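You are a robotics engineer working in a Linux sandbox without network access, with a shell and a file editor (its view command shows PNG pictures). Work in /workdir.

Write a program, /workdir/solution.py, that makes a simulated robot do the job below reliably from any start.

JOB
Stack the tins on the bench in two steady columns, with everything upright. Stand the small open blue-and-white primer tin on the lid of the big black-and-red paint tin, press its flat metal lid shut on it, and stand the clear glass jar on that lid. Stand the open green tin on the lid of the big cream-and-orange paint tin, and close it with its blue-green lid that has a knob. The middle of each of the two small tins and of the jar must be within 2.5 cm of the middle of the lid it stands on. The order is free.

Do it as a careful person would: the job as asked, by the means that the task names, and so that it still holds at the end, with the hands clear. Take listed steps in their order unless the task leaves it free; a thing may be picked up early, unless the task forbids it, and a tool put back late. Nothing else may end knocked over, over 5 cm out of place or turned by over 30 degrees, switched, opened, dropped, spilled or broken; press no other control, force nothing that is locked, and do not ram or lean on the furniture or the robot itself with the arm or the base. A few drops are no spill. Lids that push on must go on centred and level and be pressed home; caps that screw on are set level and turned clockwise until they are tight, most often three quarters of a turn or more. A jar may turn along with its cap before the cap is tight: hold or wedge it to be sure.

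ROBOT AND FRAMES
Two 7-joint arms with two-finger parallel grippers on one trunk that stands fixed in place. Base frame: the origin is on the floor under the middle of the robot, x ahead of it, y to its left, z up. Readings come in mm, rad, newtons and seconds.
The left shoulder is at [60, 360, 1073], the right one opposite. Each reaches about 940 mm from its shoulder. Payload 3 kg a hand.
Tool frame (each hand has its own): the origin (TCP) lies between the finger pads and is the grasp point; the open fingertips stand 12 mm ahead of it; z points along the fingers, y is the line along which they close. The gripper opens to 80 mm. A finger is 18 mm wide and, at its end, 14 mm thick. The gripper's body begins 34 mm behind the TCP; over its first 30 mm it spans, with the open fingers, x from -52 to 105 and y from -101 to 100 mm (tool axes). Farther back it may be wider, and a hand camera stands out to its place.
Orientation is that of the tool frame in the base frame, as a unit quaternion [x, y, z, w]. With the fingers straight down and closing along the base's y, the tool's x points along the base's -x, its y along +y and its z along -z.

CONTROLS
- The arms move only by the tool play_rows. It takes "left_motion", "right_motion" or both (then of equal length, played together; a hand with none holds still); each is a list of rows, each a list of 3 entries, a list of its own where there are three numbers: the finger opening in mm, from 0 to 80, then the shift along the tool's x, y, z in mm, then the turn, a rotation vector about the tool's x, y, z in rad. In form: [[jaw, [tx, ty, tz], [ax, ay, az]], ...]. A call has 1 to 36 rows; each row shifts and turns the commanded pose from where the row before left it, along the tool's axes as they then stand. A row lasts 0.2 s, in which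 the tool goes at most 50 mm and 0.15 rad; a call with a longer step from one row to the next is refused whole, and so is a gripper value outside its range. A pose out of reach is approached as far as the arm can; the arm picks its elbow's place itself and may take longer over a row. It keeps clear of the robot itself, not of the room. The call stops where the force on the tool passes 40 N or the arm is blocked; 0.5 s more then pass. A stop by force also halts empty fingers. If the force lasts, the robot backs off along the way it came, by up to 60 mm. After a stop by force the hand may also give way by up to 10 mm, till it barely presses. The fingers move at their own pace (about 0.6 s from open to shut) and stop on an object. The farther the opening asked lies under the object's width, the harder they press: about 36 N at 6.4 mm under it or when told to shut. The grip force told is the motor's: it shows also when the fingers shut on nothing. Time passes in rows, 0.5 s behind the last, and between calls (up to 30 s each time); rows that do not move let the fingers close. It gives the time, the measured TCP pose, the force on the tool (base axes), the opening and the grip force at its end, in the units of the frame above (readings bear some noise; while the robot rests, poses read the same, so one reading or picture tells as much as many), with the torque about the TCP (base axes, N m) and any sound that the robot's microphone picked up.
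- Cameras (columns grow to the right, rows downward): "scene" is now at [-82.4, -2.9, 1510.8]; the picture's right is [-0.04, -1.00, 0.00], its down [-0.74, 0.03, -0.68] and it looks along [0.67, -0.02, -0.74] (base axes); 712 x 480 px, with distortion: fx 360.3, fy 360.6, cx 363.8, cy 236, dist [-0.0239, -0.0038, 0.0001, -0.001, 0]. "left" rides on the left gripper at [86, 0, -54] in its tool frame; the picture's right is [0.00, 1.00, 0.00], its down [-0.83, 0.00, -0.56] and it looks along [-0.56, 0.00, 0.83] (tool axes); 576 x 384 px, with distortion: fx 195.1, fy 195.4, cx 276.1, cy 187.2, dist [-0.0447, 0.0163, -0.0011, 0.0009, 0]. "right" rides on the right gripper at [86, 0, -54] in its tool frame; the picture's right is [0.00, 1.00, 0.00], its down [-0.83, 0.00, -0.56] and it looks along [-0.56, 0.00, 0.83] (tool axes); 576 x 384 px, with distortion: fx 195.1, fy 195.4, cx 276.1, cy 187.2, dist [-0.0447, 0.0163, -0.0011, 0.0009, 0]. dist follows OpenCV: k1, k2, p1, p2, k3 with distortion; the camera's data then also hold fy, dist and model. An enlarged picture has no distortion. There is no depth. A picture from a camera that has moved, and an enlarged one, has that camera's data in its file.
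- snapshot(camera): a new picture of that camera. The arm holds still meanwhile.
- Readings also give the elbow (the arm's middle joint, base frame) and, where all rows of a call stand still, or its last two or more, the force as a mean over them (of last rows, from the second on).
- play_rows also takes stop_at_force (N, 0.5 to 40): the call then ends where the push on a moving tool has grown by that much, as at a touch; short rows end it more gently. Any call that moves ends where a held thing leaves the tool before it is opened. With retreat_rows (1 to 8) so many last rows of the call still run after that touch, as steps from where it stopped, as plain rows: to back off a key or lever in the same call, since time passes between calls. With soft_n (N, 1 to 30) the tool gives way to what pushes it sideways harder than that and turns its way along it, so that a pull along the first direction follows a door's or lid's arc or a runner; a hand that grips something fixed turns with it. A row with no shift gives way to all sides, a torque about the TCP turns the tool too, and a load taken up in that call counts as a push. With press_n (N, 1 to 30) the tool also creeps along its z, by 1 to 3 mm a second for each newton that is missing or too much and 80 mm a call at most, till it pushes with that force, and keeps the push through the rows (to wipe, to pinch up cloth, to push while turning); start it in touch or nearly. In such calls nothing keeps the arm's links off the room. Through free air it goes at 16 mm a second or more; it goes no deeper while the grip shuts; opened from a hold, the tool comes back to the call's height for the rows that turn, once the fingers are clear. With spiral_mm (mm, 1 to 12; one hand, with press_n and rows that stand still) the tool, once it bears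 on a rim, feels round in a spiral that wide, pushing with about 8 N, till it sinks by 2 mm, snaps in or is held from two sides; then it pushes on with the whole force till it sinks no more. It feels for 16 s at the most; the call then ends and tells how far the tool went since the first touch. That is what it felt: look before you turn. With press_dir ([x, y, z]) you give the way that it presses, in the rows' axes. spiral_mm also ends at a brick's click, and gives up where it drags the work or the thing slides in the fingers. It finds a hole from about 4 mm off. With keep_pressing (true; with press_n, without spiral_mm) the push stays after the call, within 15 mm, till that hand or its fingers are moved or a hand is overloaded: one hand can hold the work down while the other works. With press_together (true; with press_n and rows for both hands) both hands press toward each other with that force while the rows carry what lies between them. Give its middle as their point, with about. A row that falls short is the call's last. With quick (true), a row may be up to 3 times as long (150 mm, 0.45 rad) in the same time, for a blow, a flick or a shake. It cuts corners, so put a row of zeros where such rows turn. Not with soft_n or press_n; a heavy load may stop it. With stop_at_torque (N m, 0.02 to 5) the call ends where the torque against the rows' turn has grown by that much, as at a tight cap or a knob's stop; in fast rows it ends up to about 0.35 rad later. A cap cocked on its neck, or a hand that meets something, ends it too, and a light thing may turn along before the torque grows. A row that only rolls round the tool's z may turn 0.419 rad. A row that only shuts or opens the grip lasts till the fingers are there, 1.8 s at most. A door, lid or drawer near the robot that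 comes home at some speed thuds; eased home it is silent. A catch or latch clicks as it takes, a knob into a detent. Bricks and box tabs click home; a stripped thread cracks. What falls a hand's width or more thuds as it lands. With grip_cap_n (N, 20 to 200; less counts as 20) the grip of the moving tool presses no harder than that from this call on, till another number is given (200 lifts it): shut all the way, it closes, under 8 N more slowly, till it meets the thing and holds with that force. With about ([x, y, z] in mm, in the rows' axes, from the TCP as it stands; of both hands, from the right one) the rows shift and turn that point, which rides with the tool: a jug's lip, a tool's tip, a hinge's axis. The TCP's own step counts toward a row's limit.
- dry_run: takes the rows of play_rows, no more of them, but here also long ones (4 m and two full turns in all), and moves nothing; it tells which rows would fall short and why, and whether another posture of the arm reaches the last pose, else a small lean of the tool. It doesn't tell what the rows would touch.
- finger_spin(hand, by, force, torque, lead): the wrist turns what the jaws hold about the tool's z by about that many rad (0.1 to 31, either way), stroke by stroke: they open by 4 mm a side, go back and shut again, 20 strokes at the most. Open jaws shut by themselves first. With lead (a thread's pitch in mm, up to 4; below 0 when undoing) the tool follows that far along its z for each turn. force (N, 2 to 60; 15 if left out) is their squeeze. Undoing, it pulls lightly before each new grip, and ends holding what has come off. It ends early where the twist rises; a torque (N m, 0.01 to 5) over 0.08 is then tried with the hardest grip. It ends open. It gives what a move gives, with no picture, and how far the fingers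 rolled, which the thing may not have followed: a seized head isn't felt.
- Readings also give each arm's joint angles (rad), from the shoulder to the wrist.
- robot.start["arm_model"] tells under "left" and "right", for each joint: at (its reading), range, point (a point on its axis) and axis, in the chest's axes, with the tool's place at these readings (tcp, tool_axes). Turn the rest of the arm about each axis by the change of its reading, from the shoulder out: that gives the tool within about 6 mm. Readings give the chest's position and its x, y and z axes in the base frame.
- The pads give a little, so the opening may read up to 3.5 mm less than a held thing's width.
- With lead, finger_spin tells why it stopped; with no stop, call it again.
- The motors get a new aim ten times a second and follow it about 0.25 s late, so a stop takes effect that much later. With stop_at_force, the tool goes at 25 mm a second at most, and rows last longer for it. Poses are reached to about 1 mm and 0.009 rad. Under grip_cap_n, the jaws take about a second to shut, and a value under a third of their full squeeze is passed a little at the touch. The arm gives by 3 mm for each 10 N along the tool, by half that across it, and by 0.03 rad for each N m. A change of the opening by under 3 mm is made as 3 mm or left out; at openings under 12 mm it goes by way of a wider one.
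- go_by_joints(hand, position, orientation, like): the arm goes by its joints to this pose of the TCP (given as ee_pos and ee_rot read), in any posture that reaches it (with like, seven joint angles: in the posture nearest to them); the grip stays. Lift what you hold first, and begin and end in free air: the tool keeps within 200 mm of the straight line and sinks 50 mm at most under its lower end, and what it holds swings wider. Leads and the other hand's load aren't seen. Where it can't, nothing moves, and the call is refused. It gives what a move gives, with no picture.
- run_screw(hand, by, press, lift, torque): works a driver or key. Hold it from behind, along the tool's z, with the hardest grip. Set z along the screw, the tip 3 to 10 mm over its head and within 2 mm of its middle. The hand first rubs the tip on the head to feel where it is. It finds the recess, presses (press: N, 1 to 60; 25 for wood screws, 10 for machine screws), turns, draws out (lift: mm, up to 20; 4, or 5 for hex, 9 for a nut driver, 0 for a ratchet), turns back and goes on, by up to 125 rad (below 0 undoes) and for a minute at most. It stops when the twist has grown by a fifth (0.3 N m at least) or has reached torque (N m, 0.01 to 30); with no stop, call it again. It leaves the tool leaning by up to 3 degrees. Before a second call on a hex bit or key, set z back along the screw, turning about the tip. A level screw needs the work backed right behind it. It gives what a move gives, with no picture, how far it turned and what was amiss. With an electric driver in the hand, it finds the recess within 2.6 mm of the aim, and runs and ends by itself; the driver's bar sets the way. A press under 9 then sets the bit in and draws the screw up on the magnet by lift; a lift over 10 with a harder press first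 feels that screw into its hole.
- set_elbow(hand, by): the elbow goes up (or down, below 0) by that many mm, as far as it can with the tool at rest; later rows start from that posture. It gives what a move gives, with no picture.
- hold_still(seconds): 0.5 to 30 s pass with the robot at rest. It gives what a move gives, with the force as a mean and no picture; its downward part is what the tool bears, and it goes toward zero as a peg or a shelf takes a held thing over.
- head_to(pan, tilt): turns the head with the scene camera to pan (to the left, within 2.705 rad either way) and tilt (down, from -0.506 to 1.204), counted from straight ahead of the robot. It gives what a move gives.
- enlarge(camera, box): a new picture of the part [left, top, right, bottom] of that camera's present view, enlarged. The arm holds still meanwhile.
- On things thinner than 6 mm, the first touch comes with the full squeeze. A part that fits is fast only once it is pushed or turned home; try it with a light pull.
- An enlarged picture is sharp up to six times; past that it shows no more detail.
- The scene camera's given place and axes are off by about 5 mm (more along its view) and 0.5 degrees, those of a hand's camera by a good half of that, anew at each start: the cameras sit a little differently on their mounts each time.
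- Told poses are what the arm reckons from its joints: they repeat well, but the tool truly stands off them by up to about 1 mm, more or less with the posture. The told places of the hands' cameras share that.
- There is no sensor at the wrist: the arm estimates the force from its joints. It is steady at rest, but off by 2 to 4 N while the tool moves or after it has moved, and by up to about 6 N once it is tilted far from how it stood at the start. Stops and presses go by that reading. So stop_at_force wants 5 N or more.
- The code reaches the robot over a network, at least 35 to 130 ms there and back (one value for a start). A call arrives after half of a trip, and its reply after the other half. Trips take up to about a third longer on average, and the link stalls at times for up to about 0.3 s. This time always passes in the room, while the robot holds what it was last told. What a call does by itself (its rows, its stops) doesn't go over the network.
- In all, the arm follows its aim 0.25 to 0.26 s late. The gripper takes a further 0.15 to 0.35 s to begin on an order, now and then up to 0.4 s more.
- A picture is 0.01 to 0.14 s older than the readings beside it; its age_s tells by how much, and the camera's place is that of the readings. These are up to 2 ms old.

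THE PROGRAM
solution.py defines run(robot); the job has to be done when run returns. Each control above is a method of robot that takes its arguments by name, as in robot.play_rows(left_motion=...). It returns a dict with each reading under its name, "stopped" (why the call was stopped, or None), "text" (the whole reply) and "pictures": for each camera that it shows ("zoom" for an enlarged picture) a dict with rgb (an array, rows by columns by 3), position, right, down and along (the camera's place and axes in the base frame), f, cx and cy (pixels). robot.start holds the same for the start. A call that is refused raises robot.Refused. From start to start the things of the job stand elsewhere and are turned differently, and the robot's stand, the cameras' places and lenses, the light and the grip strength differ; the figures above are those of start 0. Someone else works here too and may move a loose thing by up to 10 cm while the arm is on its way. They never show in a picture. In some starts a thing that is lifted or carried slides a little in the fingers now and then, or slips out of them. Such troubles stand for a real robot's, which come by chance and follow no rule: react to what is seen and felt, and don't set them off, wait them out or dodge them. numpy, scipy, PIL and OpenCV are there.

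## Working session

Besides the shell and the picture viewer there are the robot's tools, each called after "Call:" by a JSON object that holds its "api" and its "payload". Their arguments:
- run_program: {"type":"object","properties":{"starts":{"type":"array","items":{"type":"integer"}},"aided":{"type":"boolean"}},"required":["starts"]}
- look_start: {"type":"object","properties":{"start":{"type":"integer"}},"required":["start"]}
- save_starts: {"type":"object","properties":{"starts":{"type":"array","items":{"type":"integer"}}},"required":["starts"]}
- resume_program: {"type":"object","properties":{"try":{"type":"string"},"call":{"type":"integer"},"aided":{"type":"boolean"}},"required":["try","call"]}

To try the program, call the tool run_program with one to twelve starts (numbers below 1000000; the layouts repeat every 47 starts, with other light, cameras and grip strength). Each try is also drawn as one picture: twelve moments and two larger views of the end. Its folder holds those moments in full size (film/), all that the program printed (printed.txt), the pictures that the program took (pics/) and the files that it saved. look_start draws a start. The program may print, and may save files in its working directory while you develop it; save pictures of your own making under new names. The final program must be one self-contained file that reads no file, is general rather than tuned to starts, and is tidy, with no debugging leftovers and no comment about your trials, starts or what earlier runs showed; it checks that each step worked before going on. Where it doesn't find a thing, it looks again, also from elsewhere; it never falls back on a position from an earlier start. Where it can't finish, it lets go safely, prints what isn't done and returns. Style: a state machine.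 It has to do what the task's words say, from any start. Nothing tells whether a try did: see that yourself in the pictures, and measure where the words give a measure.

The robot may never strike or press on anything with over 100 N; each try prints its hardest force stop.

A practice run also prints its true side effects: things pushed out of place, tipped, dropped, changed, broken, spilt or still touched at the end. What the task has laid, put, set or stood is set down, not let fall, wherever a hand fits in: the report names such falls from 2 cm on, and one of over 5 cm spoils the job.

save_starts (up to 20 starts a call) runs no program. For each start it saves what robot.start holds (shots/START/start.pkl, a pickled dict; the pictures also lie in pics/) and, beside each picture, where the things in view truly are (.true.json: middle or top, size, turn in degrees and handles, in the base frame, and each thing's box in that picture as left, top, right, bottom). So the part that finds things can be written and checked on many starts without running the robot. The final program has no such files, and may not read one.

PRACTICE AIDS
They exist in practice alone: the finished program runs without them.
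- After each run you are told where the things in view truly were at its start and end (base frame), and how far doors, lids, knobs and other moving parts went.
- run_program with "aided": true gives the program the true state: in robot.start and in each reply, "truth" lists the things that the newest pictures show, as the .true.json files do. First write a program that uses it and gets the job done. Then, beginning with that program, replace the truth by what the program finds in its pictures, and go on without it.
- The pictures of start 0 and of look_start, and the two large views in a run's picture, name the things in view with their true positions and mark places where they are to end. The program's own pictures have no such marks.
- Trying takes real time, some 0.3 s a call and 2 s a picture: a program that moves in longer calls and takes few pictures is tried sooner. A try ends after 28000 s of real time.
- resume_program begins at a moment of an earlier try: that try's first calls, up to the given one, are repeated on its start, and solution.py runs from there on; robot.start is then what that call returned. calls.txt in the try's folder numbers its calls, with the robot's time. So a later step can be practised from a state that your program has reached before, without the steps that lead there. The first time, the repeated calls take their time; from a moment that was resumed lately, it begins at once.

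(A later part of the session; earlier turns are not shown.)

```bash
cd /workdir && cat src/a_geom.py src/b_view.py
```

```text
"""Stack the tins on the bench in two columns.

Lengths are in mm, forces in N and angles in degrees; places are in the base frame.
Every thing of the job is an upright round body, placed by the middle of its foot.
"""
import re
from collections import Counter
from contextlib import suppress
from enum import Enum, auto
from functools import cached_property
from itertools import product, takewhile
from typing import NamedTuple

import cv2
import numpy as np
from scipy import ndimage
from scipy.optimize import least_squares
from scipy.spatial.transform import Rotation

UP = np.array([0.0, 0.0, 1.0])
BENCH_HEIGHT = 762.0


class Trouble(Exception):
    """A step did not go as it should."""


class OutOfReach(Trouble):
    """An arm can't go where it was sent, and has not moved."""


# ---------------------------------------------------------------------------- things

class Shape(NamedTuple):
    title: str
    radius: float
    height: float
    wall: float          # height of the straight side
    rings: tuple         # (radius, height) of the circles that show from above
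    glass: bool = False

    @property
    def least_score(self):
        """A picture has to fit the outline better than this to show the thing."""
        return 0.38 if self.glass else 0.5

    def rings_at(self, foot):
        """The circles to look for at that place: up on a lid, glass shows best by its foot."""
        return ((self.radius, 4.0),) if self.glass and is_above_bench(foot) else self.rings


class Hold(NamedTuple):
    """Finger gaps: on the way to a thing, and the least and the most that tell of a good hold."""
    open: float
    least: float
    most: float


BIG_LID_RINGS = ((63.0, 161.0), (23.0, 160.0), (70.0, 161.0), (74.5, 157.0))
SHAPES = {
    "black": Shape("black-and-red paint tin", 74, 161, 157, BIG_LID_RINGS),
    "cream": Shape("cream-and-orange paint tin", 74, 161, 157, BIG_LID_RINGS),
    "primer": Shape("primer tin", 53, 117, 117, ((53.5, 116.0), (45.8, 114.5))),
    "green": Shape("green tin", 53, 135, 135, ((52.7, 135.0),)),
    "flat lid": Shape("flat metal lid", 52.5, 3.5, 0, ((49.5, 3.5), (42.0, 3.0), (16.3, 2.0))),
    "knob lid": Shape("lid with the knob", 56, 44, 16, ((55.5, 16.0), (11.0, 40.0))),
    "timer": Shape("timer", 31, 58, 53, ((31.0, 53.0),)),
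    "jar": Shape("glass jar", 36.8, 110, 110, ((36.7, 109.5),), glass=True),
}
SUPPORT = {"primer": "black", "flat lid": "primer", "jar": "flat lid",
           "green": "cream", "knob lid": "green"}

HOLDS = {"primer": Hold(38.0, 1.5, 11.0), "green": Hold(38.0, 1.5, 11.0), "jar": Hold(38.0, 1.5, 11.0),
         "flat lid": Hold(30.0, 1.0, 6.0), "knob lid": Hold(50.0, 14.0, 25.0)}
WALL_RADIUS = {"primer": 50.0, "green": 51.0, "jar": 35.5}   # where the fingers meet
# For each tilt of the hand, how deep the TCP can go under a rim with the palm still above it.
WALL_GRIP_DEPTHS = {-15: 19.0, 0: 23.0, 10: 21.0, 17: 18.0, 24: 15.0, 30: 13.0}
MOST_SAG = 20.0            # a held thing may come to hang so much lower than it was taken
DOME_HEIGHT = 27.5         # of the knob lid without its knob
SKIRT_DEPTH = 14.0         # the knob lid reaches so far down over the green tin
LID_INSET = 23.0           # of the flat lid's middle from the bench's edge, for the pinch
PINCH_DEPTH = 14.5         # the fingertips reach so far over the flat lid
CENTRED = 17.0             # the job allows 25 mm; the rest is left for measuring errors


# -------------------------------------------------------------------------- geometry

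def direction(angle):
    return np.array([np.cos(np.radians(angle)), np.sin(np.radians(angle)), 0.0])


def heading(vector):
    return float(np.degrees(np.arctan2(vector[1], vector[0])))


def flat(vector):
    return vector * [1, 1, 0]


def apart(a, b):
    """The level distance between two places."""
    return float(np.linalg.norm(flat(a - b)))


def is_above_bench(foot):
    return foot[2] > BENCH_HEIGHT + 1


def leaning(angle, tilt):
    """Tool axes with the fingers down and their tips tilted toward the given heading."""
    turn = Rotation.from_euler("ZY", [angle, -tilt], degrees=True)
    return turn.as_matrix() @ np.diag([-1.0, 1.0, -1.0])


def level(angle, closing):
    """Tool axes with the fingers along the given heading, closing along the given line."""
    along = direction(angle)
    return np.column_stack([np.cross(closing, along), closing, along])


def arc(radius, height, angles):
    """Points of a level circle round the z axis, and its tangents there."""
    cos, sin = np.cos(angles), np.sin(angles)
    return (np.column_stack([radius * cos, radius * sin, np.full_like(cos, height)]),
            np.column_stack([-sin, cos, np.zeros_like(cos)]))


def box_points(*spans):
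    """Points that cover the surface of a box."""
    ticks = [np.linspace(low, high, 2 + int((high - low) / 22)) for low, high in spans]
    points = np.array(list(product(*ticks)))
    return points[(points[..., None] == np.array(spans)).any(axis=(1, 2))]


HAND_POINTS = np.vstack([
    box_points((-9, 9), (-36, 36), (-34, 12)),        # fingers
    box_points((-36, 36), (-101, 101), (-100, -34)),  # palm
    box_points((-52, 105), (-32, 32), (-100, -34)),   # camera and its bracket
    box_points((-50, 50), (-50, 50), (-260, -100)),   # wrist
])


class Pose(NamedTuple):
    pos: np.ndarray
    rot: np.ndarray

    def shifted(self, by):
        return Pose(self.pos + by, self.rot)

    def raised(self, by):
        return self.shifted(by * UP)

    def no_lower_than(self, height):
        return self.raised(max(0.0, height - self.pos[2]))

    def turned(self, pivot, axis, angle):
        turn = Rotation.from_rotvec(np.radians(angle) * axis).as_matrix()
        return Pose(pivot + turn @ (self.pos - pivot), turn @ self.rot)

    def turn_to(self, other):
        """The rotation vector, in this pose's axes, that leads to the other pose."""
        return Rotation.from_matrix(self.rot.T @ other.rot).as_rotvec()

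    def toward(self, other, shares):
        turns = Rotation.from_rotvec(np.outer(shares, self.turn_to(other))).as_matrix()
        return [Pose(self.pos + share * (other.pos - self.pos), self.rot @ turn)
                for share, turn in zip(shares, turns)]

    def to_base(self, points):
        return self.pos + points @ self.rot.T

    def to_tool(self, points):
        return (points - self.pos) @ self.rot


class Edge(NamedTuple):
    """The bench's front edge: a point on it and the heading across it, onto the bench."""
    point: np.ndarray
    angle: float

    def inset(self, points):
        return (points - self.point) @ direction(self.angle)


class World:
    """What is known of the things: where those stand that are in no hand, and which lids are shut."""

    def __init__(self):
        self.feet = {}
        self.shut = set()
        self.lost = {}       # places on the columns that are kept clear of until the thing is in hand

    def lose(self, name):
        if self.is_up(name):
            self.lost[name] = self.feet[name]
        self.feet.pop(name, None)

    def note_shut(self, lid):
        """A lid that is shut tells where its tin stands."""
        self.shut.add(lid)
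        self.feet[SUPPORT[lid]] = np.append(self.feet[lid][:2], self.feet[SUPPORT[lid]][2])

    def differs_from(self, feet):
        return any(apart(foot, feet[name]) > 20 for name, foot in self.feet.items())

    def top(self, name):
        return self.feet[name] + SHAPES[name].height * UP

    def seat(self, name):
        """Where the thing's foot is to end."""
        return self.top(SUPPORT[name]) - (SKIRT_DEPTH if name == "knob lid" else 0.0) * UP

    def is_up(self, name):
        return name in self.feet and is_above_bench(self.feet[name])

    def is_seated(self, name):
        return (self.is_up(name) and SUPPORT[name] in self.feet
                and apart(self.feet[name], self.seat(name)) < CENTRED)

    def can_stand(self, name, foot):
        """Could the thing stand there: well on its support, or on the bench and clear of the others?"""
        if is_above_bench(foot) and SUPPORT[name] in self.feet:
            return apart(foot, self.seat(name)) < 0.6 * SHAPES[SUPPORT[name]].radius
        return all(other == name or self.is_up(other)
                   or apart(place, foot) > 0.8 * (SHAPES[name].radius + SHAPES[other].radius)
                   for other, place in self.feet.items())

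    def clearance(self, points, skip=()):
        """The least gap between the points and the things."""
        gap = np.inf
        for name, foot in (*self.feet.items(), *self.lost.items()):
            if name not in skip:
                offset = points - foot
                beside = np.hypot(offset[:, 0], offset[:, 1]) - SHAPES[name].radius
                gap = min(gap, np.maximum(beside, offset[:, 2] - SHAPES[name].height).min())
        return gap


# -------------------------------------------------------------------------- pictures

def structure(image, blur, pool):
    """The image's gradients as doubled-angle cosine, doubled-angle sine and energy."""
    image = cv2.GaussianBlur(image, (0, 0), blur)
    gx, gy = (cv2.Scharr(image, -1, dx, 1 - dx, scale=1 / 32) for dx in (1, 0))
    parts = [gx * gx - gy * gy, 2 * gx * gy, gx * gx + gy * gy]
    mean = np.full((1, 3), 1 / 3)
    return cv2.GaussianBlur(np.dstack([cv2.transform(part, mean) for part in parts]), (0, 0), pool)


def edge_field(image, glass, seen=None):
    """How the edge at each pixel runs, as two harmonics that hardly depend on its contrast.

    Glass shows only by thin lines, so for it plain steps in brightness are played down.
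    """
    seen = np.ones(image.shape[:2], bool) if seen is None else seen
    if glass:
        plain = cv2.medianBlur(np.clip(image - 10, 0, 255).astype(np.uint8), 9) + np.float32(10)
        tensor = structure(image - plain, 0.5, 1.8)
        floor = 0.4 * np.percentile(tensor[seen, 2], 40) + 0.6 * structure(plain, 0.5, 1.8)[..., 2]
    else:
        tensor = structure(image, 0.9, 0.9)
        floor = 1.5 * np.percentile(tensor[seen, 2], 40)
    cos, sin = (seen * tensor[..., i] / (tensor[..., 2] + floor + 0.05) for i in (0, 1))
    size = np.hypot(cos, sin) + 1e-6
    return np.dstack([cos, sin, (cos * cos - sin * sin) / size, 2 * cos * sin / size]).astype("f")


def harmonics(normal):
    """The pattern that scores 1 in an edge field on an edge with this normal (rad)."""
    return 0.5 * np.stack([wave(k * normal) for k in (2, 4) for wave in (np.cos, np.sin)], -1)


def ring_scores(field, radius):
    """How well a circle of this radius (pixels) round each pixel fits the edge field."""
    ticks = np.arange(-int(radius) - 2, int(radius) + 3)
    x, y = np.meshgrid(ticks, ticks)
    weight = np.clip(1.5 - abs(np.hypot(x, y) - radius), 0, 1)
    kernel = (weight[..., None] / weight.sum() * harmonics(np.arctan2(y, x))).astype("f")
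    return sum(cv2.filter2D(field[..., i], -1, kernel[..., i], borderType=cv2.BORDER_CONSTANT)
               for i in range(4))


def square_grid(middle, span, step):
    ticks = np.arange(-span, span + step / 2, step)
    x, y = np.meshgrid(ticks, ticks)
    return middle + np.dstack([x, y, np.zeros_like(x)])


def peaks(scores, grid, count, window):
    """The grid's places with the highest local maxima of the scores."""
    tops = (scores == ndimage.maximum_filter(scores, window)) & (scores > 0.03)
    return grid[tops][np.argsort(-scores[tops])[:count]]


def outline(shape, foot, eye):
    """The lines of a thing as seen from the eye, each as points from its foot, tangents and weight."""
    full_turn = np.linspace(0, 2 * np.pi, 120, endpoint=False)
    ray = foot + shape.height * UP - eye
    top_weight = np.clip(-3 * ray[2] / np.linalg.norm(ray) - 0.4, 0.1, 1) * (0.4 if shape.glass else 1)
    rings = shape.rings_at(foot)
    lines = [(*arc(*ring, full_turn), top_weight / len(rings)) for ring in rings]
    if shape.wall and apart(eye, foot) > 1.15 * shape.radius:
        facing, half = np.radians(heading(eye - foot)), np.arccos(shape.radius / apart(eye, foot))
        bottom, tangents = arc(shape.radius, 0.5, facing + np.linspace(-half, half, 50))
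        rise = np.outer(np.linspace(0.1, 0.9, 25) * shape.wall, UP)
        for end in bottom[[0, -1]]:
            lines.append((end + rise, np.tile(UP, (25, 1)), 0.15 * half * min(1, shape.wall / 100)))
        if not shape.glass:
            lines.append((bottom, tangents, 0.25 * half))
    total = sum(weight for _, _, weight in lines)
    return [(points, tangents, weight / total) for points, tangents, weight in lines]


def remount(eye, axes, offset):
    """A camera's place and axes after a shift and a small turn (six numbers, in its own axes)."""
    return eye + offset[:3] @ axes, Rotation.from_rotvec(offset[3:]).as_matrix().T @ axes


class View:
    """One picture, with the geometry of its camera and the bodies that may hide things in it."""

    def __init__(self, camera, picture, offset, bodies):
        self.camera, self.rgb, self.bodies = camera, picture["rgb"], bodies
        self.told = (np.array(picture["position"], float),
                     np.array([picture[axis] for axis in ("right", "down", "along")], float))
        self.eye, self.axes = remount(*self.told, offset)
        self.size = np.array(self.rgb.shape[1::-1])
        self.focal = np.array([picture["f"], picture.get("fy", picture["f"])])
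        self.centre = np.array([picture["cx"], picture["cy"]])
        self.distortion = picture.get("dist", np.zeros(5))
        self.fields = {}

    @cached_property
    def tone(self):
        return np.sqrt(self.rgb.astype("f") + 10) * 16

    def project(self, points):
        local = (points - self.eye) @ self.axes.T
        x, y = (np.clip(local[..., i] / np.maximum(local[..., 2], 1e-3), -2.2, 2.2) for i in (0, 1))
        k1, k2, p1, p2, k3 = self.distortion
        r2 = np.minimum(x * x + y * y, 3.6)
        gain = 1 + r2 * (k1 + r2 * (k2 + r2 * k3)) + 2 * (p1 * y + p2 * x)
        return np.stack([x * gain + p2 * r2, y * gain + p1 * r2], -1) * self.focal + self.centre

    def covers(self, pixels):
        return ((pixels > 1) & (pixels < self.size - 2)).all(-1)

    def pitch(self, point):
        """The size of a pixel at that point."""
        return max((point - self.eye) @ self.axes[2], 20) / self.focal[0]

    def shows(self, points, owner=None):
        """Which of the points are in the picture and behind no body other than their owner."""
        shown = self.covers(self.project(points))
        rays = points - self.eye
        length = (flat(rays) ** 2).sum(-1) + 1e-9
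        for name, foot in self.bodies.items():
            if name != owner and not SHAPES[name].glass:
                shape, offset = SHAPES[name], flat(foot - self.eye)
                nearest = rays @ offset / length
                half = np.sqrt(np.maximum(nearest ** 2 - (offset @ offset - shape.radius ** 2) / length, 0))
                shares = np.clip([nearest - half, nearest + half], 0, 0.97)
                heights = self.eye[2] - foot[2] + shares * rays[..., 2]
                shown &= ~((shares[1] > shares[0]) & (heights.max(0) > 0) & (heights.min(0) < shape.wall))
        return shown

    def line_fit(self, points, tangents, glass=False):
        """How well the picture's edges follow the tangents at the points: 0 by chance, 1 at best."""
        if glass not in self.fields:
            self.fields[glass] = edge_field(self.tone, glass)
        pixels = self.project(points)
        along = self.project(points + tangents) - pixels
        found = cv2.remap(self.fields[glass], pixels.astype("f"), None, cv2.INTER_LINEAR)
        return (found * harmonics(np.arctan2(along[..., 0], -along[..., 1]))).sum(-1)

    def ring_fit(self, shape, grid):
        """How well the shape's circles fit with its foot at each place of a level grid."""
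        step = grid[0, 1, 0] - grid[0, 0, 0]
        blur = 0.4 * step / self.pitch(grid.mean((0, 1)) + shape.height * UP)
        tone = cv2.GaussianBlur(self.tone, (0, 0), blur) if blur > 0.5 else self.tone
        scores, plane, field = np.zeros(grid.shape[:2], "f"), -np.inf, None
        rings = shape.rings_at(grid[0, 0])
        for radius, height in rings:
            if abs(height - plane) > step:
                pixels, plane = self.project(grid + height * UP).astype("f"), height
                seen = self.covers(pixels)
                if not seen.any():
                    break
                plan = cv2.remap(tone, pixels, None, cv2.INTER_LINEAR, borderMode=cv2.BORDER_REPLICATE)
                field = edge_field(plan, shape.glass, seen)
            scores += ring_scores(field, radius / step)
        return scores / len(rings)

    def fit(self, name, foot, span, least_shown=0.7):
        """Shift the thing's outline to where it fits best; gives the score and the foot.

        Glass is easily mistaken, so a low power makes it score only if all of its lines show.
        """
        shape = SHAPES[name]
        power = 0.3 if shape.glass else 1.0
        lines = []
        for points, tangents, weight in outline(shape, foot, self.eye):
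            shown = self.shows(foot + points, name)
            if shown.any():
                lines.append((points[shown], tangents[shown], weight * shown.mean()))
        if not lines:
            return 0.0, foot
        total = sum(weight for _, _, weight in lines)
        for reach in (span, 0.3 * span):
            feet = square_grid(foot, reach, reach / 4).reshape(-1, 1, 3)
            scores = sum(
                weight / total * self.line_fit(feet + points, tangents, shape.glass).mean(1).clip(0) ** power
                for points, tangents, weight in lines)
            foot = feet[scores.argmax(), 0]
        return float(scores.max() ** (1 / power) * min(1.0, total / least_shown)), foot

    def find(self, name, near, span):
        """The places within the span that look like the thing, as (score, foot), best first."""
        shape = SHAPES[name]
        step = float(np.clip(self.pitch(near + shape.height * UP), 0.7, 3.0))
        grid = square_grid(near, span + shape.radius, step)
        scores = self.ring_fit(shape, grid) * (np.linalg.norm(grid - near, axis=-1) < span)
        fits = [self.fit(name, foot, 2.2 * step) for foot in peaks(scores, grid, 4, int(10 / step))]
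        return sorted([*fits, self.fit(name, near, 8)], key=lambda fit: -fit[0])

    def label(self, name, foot):
        """The red, green and blue of the thing's near side, unrolled; rows run upward."""
        shape = SHAPES[name]
        angles = np.radians(heading(self.eye - foot)) + np.linspace(-1.25, 1.25, 60)
        side = np.array([arc(shape.radius, share * shape.wall, angles)[0]
                         for share in np.linspace(0.04, 0.94, 40)])
        colours = cv2.remap(self.rgb, self.project(foot + side).astype("f"), None, cv2.INTER_LINEAR)
        return np.moveaxis(colours + 4.0, -1, 0)


def red_band(label):
    """How much redder a label is at its top than near its foot."""
    redness = label[0] / label[1]
    return np.percentile(redness[33:39].mean(0), 92) / np.percentile(redness[3:12].mean(0), 92)


def greenness(label):
    return np.median((label[1] / np.sqrt(label[0] * label[2]))[15:])


LOOKALIKES = (("black", "cream", red_band), ("green", "primer", greenness))


def likely_places(views, name, grid):
    """The few places of the grid where the views together best suggest the thing."""
    slack = int(round(16 / (grid[0, 1, 0] - grid[0, 0, 0]))) | 1
    total = sum(ndimage.maximum_filter(np.maximum(view.ring_fit(SHAPES[name], grid), 0), slack) ** 2
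                for view in views)
    return peaks(cv2.GaussianBlur(np.sqrt(total), (0, 0), slack / 3), grid, 10, 3 * slack)


def find_edge(view, lid):
    """The bench's front edge: the first long straight line on the robot's side of the flat lid."""
    def line_scores(angle, offsets):
        along = direction(angle + 90)
        points = (lid - offsets[:, None, None] * direction(angle)
                  + np.linspace(-220, 220, 110)[:, None] * along)
        covered = view.covers(view.project(points)).sum(1)
        return view.line_fit(points, along).sum(1) / np.maximum(covered, 60)

    angles, offsets = np.arange(-70, 70, 0.5), np.arange(4.0, 220.0)
    scores = np.array([line_scores(angle, offsets) for angle in angles])
    strong = np.flatnonzero(scores.max(0) > max(0.5, 0.8 * scores.max()))
    if not len(strong):
        return None
    scores[:, strong[0] + 4:] = 0
    row, column = np.unravel_index(scores.argmax(), scores.shape)
    return Edge(lid - offsets[column] * direction(angles[row]), angles[row])
```

```bash
cd /workdir && cat src/c_arm.py
```

```text
# ------------------------------------------------------------------------- the robot

class Link:
    """Calls the robot, and keeps its latest readings and the latest sound of a lid."""

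    def __init__(self, robot):
        self.robot = robot
        self.readings = dict(robot.start)
        self.lid_sound = None

    def call(self, control, **arguments):
        try:
            reply = getattr(self.robot, control)(**arguments)
        except self.robot.Refused as refusal:
            raise Trouble(f"{control} was refused: {refusal}") from refusal
        self.readings.update(reply)
        for line in reply["text"].splitlines():
            if line.startswith("heard"):
                self.lid_sound = [self.lid_sound, *re.findall("snap|pop", line)][-1]
        return reply


class Load(NamedTuple):
    name: str
    foot: np.ndarray     # in the tool's axes
    taken_at: Pose


class Arm:
    MOST_ROWS = 36

    def __init__(self, link, side):
        self.link, self.side = link, side
        self.outward = 1 if side == "left" else -1
        start = link.readings
        self.shoulder = np.add(start["arm_model"][side]["point"][0], start["chest position"])
        self.home_posture = list(start[f"{side}_joint angles"])
        aside = 30 * self.outward
        self.rest = Pose(self.shoulder + 350 * direction(aside) + 180 * UP, leaning(aside, 0))
        self.jaw = 80.0
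        self.is_level = False
        self.load = None

    @property
    def pose(self):
        readings = self.link.readings
        return Pose(np.array(readings[f"{self.side}_ee_pos"], float),
                    Rotation.from_quat(readings[f"{self.side}_ee_rot"]).as_matrix())

    @property
    def width(self):
        return self.link.readings[f"{self.side}_width"]

    @property
    def is_empty(self):
        return self.width < 1.0

    def bearing(self, point):
        return heading(point - self.shoulder)

    def strain(self, pose):
        """A cost that grows as the wrist gets too far from the shoulder or too near to it."""
        reach = pose.to_tool(self.shoulder) + [0, 0, 207]
        stretch = np.hypot(np.hypot(reach[0], reach[1]) - 88, reach[2])
        return (max(0.0, stretch - 640, 250 - stretch) / 14) ** 2

    def points(self, pose):
        """Points that cover the hand, and the foot of what it holds, at that pose."""
        points = pose.to_base(HAND_POINTS)
        if self.load is None:
            return points
        rim = arc(SHAPES[self.load.name].radius, -MOST_SAG, np.linspace(0, 2 * np.pi, 16))[0]
        return np.vstack([points, pose.to_base(self.load.foot) + rim])

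    def rows(self, poses):
        """The rows that lead from the present pose through the given ones."""
        poses = [self.pose, *poses]
        return [[self.jaw, here.to_tool(there.pos).tolist(), here.turn_to(there).tolist()]
                for here, there in zip(poses, poses[1:])]

    def reaches(self, *poses):
        reply = self.link.call("dry_run", **{f"{self.side}_motion": self.rows(poses)})
        return "fall short" not in reply["text"]

    def play(self, poses, **options):
        """Go through the poses, a row for each; gives the reason if the robot stopped early."""
        reply = self.link.call("play_rows", **{f"{self.side}_motion": self.rows(poses)}, **options)
        if self.load and (self.is_empty or "left the tool" in str(reply["stopped"])):
            title, self.load = SHAPES[self.load.name].title, None
            raise Trouble(f"the {title} left the fingers")
        return reply["stopped"]

    def move(self, *goals):
        """Go straight from goal to goal through free air, starting and stopping gently."""
        stride, swing = (13.0, 0.06) if self.load else (28.0, 0.09)
        for goal in goals:
            start = self.pose
            length = max(np.linalg.norm(goal.pos - start.pos) / stride,
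                         np.linalg.norm(start.turn_to(goal)) / swing)
            legs = int(length / (self.MOST_ROWS - 3)) + 1
            times = np.linspace(0, 1, int(length / legs) + 3)[1:]
            for stop in start.toward(goal, np.arange(1, legs + 1) / legs):
                stopped = self.play(self.pose.toward(stop, times * times * (3 - 2 * times)))
                if stopped:
                    raise Trouble(f"the {self.side} arm stopped: {stopped}")

    def feel(self, goal, force=9.0, stride=5.0):
        """Go slowly toward the goal; tells whether a touch ended the move."""
        start = self.pose
        count = max(np.linalg.norm(goal.pos - start.pos) / stride,
                    np.linalg.norm(start.turn_to(goal)) / 0.1)
        shares = np.linspace(0, 1, min(int(count) + 1, self.MOST_ROWS) + 1)[1:]
        return bool(self.play(start.toward(goal, shares), stop_at_force=force))

    def creep(self, goal):
        """Go slowly to a goal where nothing should be in the way; a single stop may be a misreading."""
        for _ in range(2):
            if not self.feel(goal) or np.linalg.norm(self.pose.pos - goal.pos) < 4:
                return
        raise Trouble(f"the {self.side} hand met something")

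    def press(self, force, poses, **options):
        """Push down with that force while going through the poses."""
        self.play(poses, press_n=force, press_dir=(-UP @ self.pose.rot).tolist(), **options)

    def set_jaw(self, width):
        self.jaw = float(width)
        self.play([self.pose] * 3)

    def swing_to(self, goal, posture):
        """Go by the joints, into the posture nearest to the given one."""
        reply = self.link.call("go_by_joints", hand=self.side, position=goal.pos.tolist(),
                               orientation=Rotation.from_matrix(goal.rot).as_quat().tolist(),
                               like=list(posture))
        if reply["stopped"]:
            raise Trouble(f"the {self.side} arm stopped: {reply['stopped']}")


class Sighting(NamedTuple):
    """A camera's line of sight to the middle of a thing's first ring."""
    name: str
    camera: str
    told: tuple          # the camera's place and axes as the robot gave them
    ray: np.ndarray      # in the camera's axes
    height: float
    pitch: float


class Eyes:
    """Takes pictures and enters what they show in the world."""

    def __init__(self, link, arms, world):
        self.link, self.arms, self.world = link, arms, world
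        pictures = link.readings["pictures"]
        self.offsets = {camera: np.zeros(6) for camera in pictures}
        self.latest = {}
        self.sightings = []
        self.labels = {}
        for camera, picture in pictures.items():
            self.keep(camera, picture)

    def carrier(self, camera):
        return self.arms[camera].pose if camera in self.arms else Pose(np.zeros(3), np.eye(3))

    def view(self, camera, picture):
        held = {arm.load.name: arm.pose.to_base(arm.load.foot) for arm in self.arms.values() if arm.load}
        return View(camera, picture, self.offsets[camera], {**self.world.feet, **held})

    def keep(self, camera, picture):
        view = self.view(camera, picture)
        self.latest[camera] = view, self.carrier(camera)
        return view

    def whole(self, camera):
        return self.keep(camera, self.link.call("snapshot", camera=camera)["pictures"][camera])

    def enlarged(self, camera, foot, radius, height):
        """A view that is filled by an upright cylinder, with pixels of half a mm at the least."""
        rims = [arc(radius, z, np.linspace(0, 2 * np.pi, 24))[0] for z in (0, height)]
        view, then = self.latest[camera]
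        points = then.to_base(self.carrier(camera).to_tool(foot + np.vstack(rims)))
        pixels = view.project(points)
        low, high = np.clip([pixels.min(0), pixels.max(0)], 0, view.size)
        size = view.size * max(((high - low) / view.size).max(), 0.2, 0.5 / view.pitch(points[24:].mean(0)))
        if size[0] > 0.9 * view.size[0]:
            return self.whole(camera)
        corner = np.clip((low + high - size) / 2, 0, view.size - size)
        box = [int(value) for value in (*corner, *(corner + size))]
        return self.view(camera, self.link.call("enlarge", camera=camera, box=box)["pictures"]["zoom"])

    def match(self, view, name, near, span, leeway=0.0):
        """Where the view shows the thing within the span, if it does."""
        shape = SHAPES[name]
        for score, foot in view.find(name, near, span):
            if score > shape.least_score - leeway and self.world.can_stand(name, foot):
                ring = foot + shape.rings[0][1] * UP
                self.sightings.append(Sighting(name, view.camera, view.told, view.axes @ (ring - view.eye),
                                               ring[2], view.pitch(ring)))
                self.labels[name] = view.label(name, foot)
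                return foot
        return None

    def sight(self, camera, name, near, span, leeway=0.0):
        """Look closely for the thing near a place; tells whether it is there."""
        shape = SHAPES[name]
        view = self.enlarged(camera, near, shape.radius + span, shape.height)
        foot = self.match(view, name, near, span, leeway)
        if foot is not None:
            self.world.feet[name] = foot
        return foot is not None

    def confirms(self, view, name):
        """Does the view show the thing at its known place, if only in part?"""
        return view.fit(name, self.world.feet[name], 5, least_shown=0.2)[0] > SHAPES[name].least_score - 0.1

    def glance(self, camera):
        """Follow up the things on the bench that are in the camera's view."""
        view = self.whole(camera)
        for name, old in list(self.world.feet.items()):
            top = self.world.top(name)
            steep = view.eye[2] - top[2] > 0.35 * apart(view.eye, top)
            if steep and not self.world.is_up(name) and view.shows(top[None], name)[0]:
                foot = self.match(view, name, old, 30)
                if foot is None and not SHAPES[name].glass:
                    foot = self.match(view, name, old, 125)
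                if foot is not None and apart(foot, old) > 8:
                    self.world.feet[name] = foot
        return view

    def sort_lookalikes(self):
        """Tell the tins of like shape apart by their colours, and swap those that are mixed up."""
        feet, labels = self.world.feet, self.labels
        for one, other, trait in LOOKALIKES:
            on_bench = all(name in feet and not self.world.is_up(name) for name in (one, other))
            if on_bench and trait(labels[one]) < trait(labels[other]):
                feet[one], feet[other] = feet[other], feet[one]
                labels[one], labels[other] = labels[other], labels[one]
                self.sightings = [seen for seen in self.sightings if seen.name not in (one, other)]
                for name in (one, other):
                    self.sight("scene", name, feet[name], 40)

    def calibrate(self):
        """Work out how the cameras sit on their mounts, such that all sightings agree."""
        cameras, names = list(self.offsets), sorted({seen.name for seen in self.sightings})

        def unpack(values):
            offsets, places = np.split(values, [6 * len(cameras)])
            return (dict(zip(cameras, offsets.reshape(-1, 6) * spreads)),
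                    dict(zip(names, places.reshape(-1, 2))))

        def misfit(values):
            offsets, places = unpack(values)
            errors = [values[:6 * len(cameras)]]
            for seen in self.sightings:
                eye, axes = remount(*seen.told, offsets[seen.camera])
                ray = seen.ray @ axes
                doubt = 0.3 + (0.4 * seen.pitch + 0.2) * (ray @ ray) / ray[2] ** 2
                error = ((eye + ray * (seen.height - eye[2]) / ray[2])[:2] - places[seen.name]) / doubt
                errors.append(error / (1 + error @ error / 4) ** 0.35)
            return np.concatenate(errors)

        spreads = np.outer([1 if camera in self.arms else 2 for camera in cameras], [2.5] * 3 + [0.004] * 3)
        guess = np.concatenate([np.zeros(spreads.size), *(self.world.feet[name][:2] for name in names)])
        self.offsets, places = unpack(least_squares(misfit, guess, max_nfev=30).x)
        for name, place in places.items():
            self.world.feet[name] = np.append(place, self.world.feet[name][2])
```

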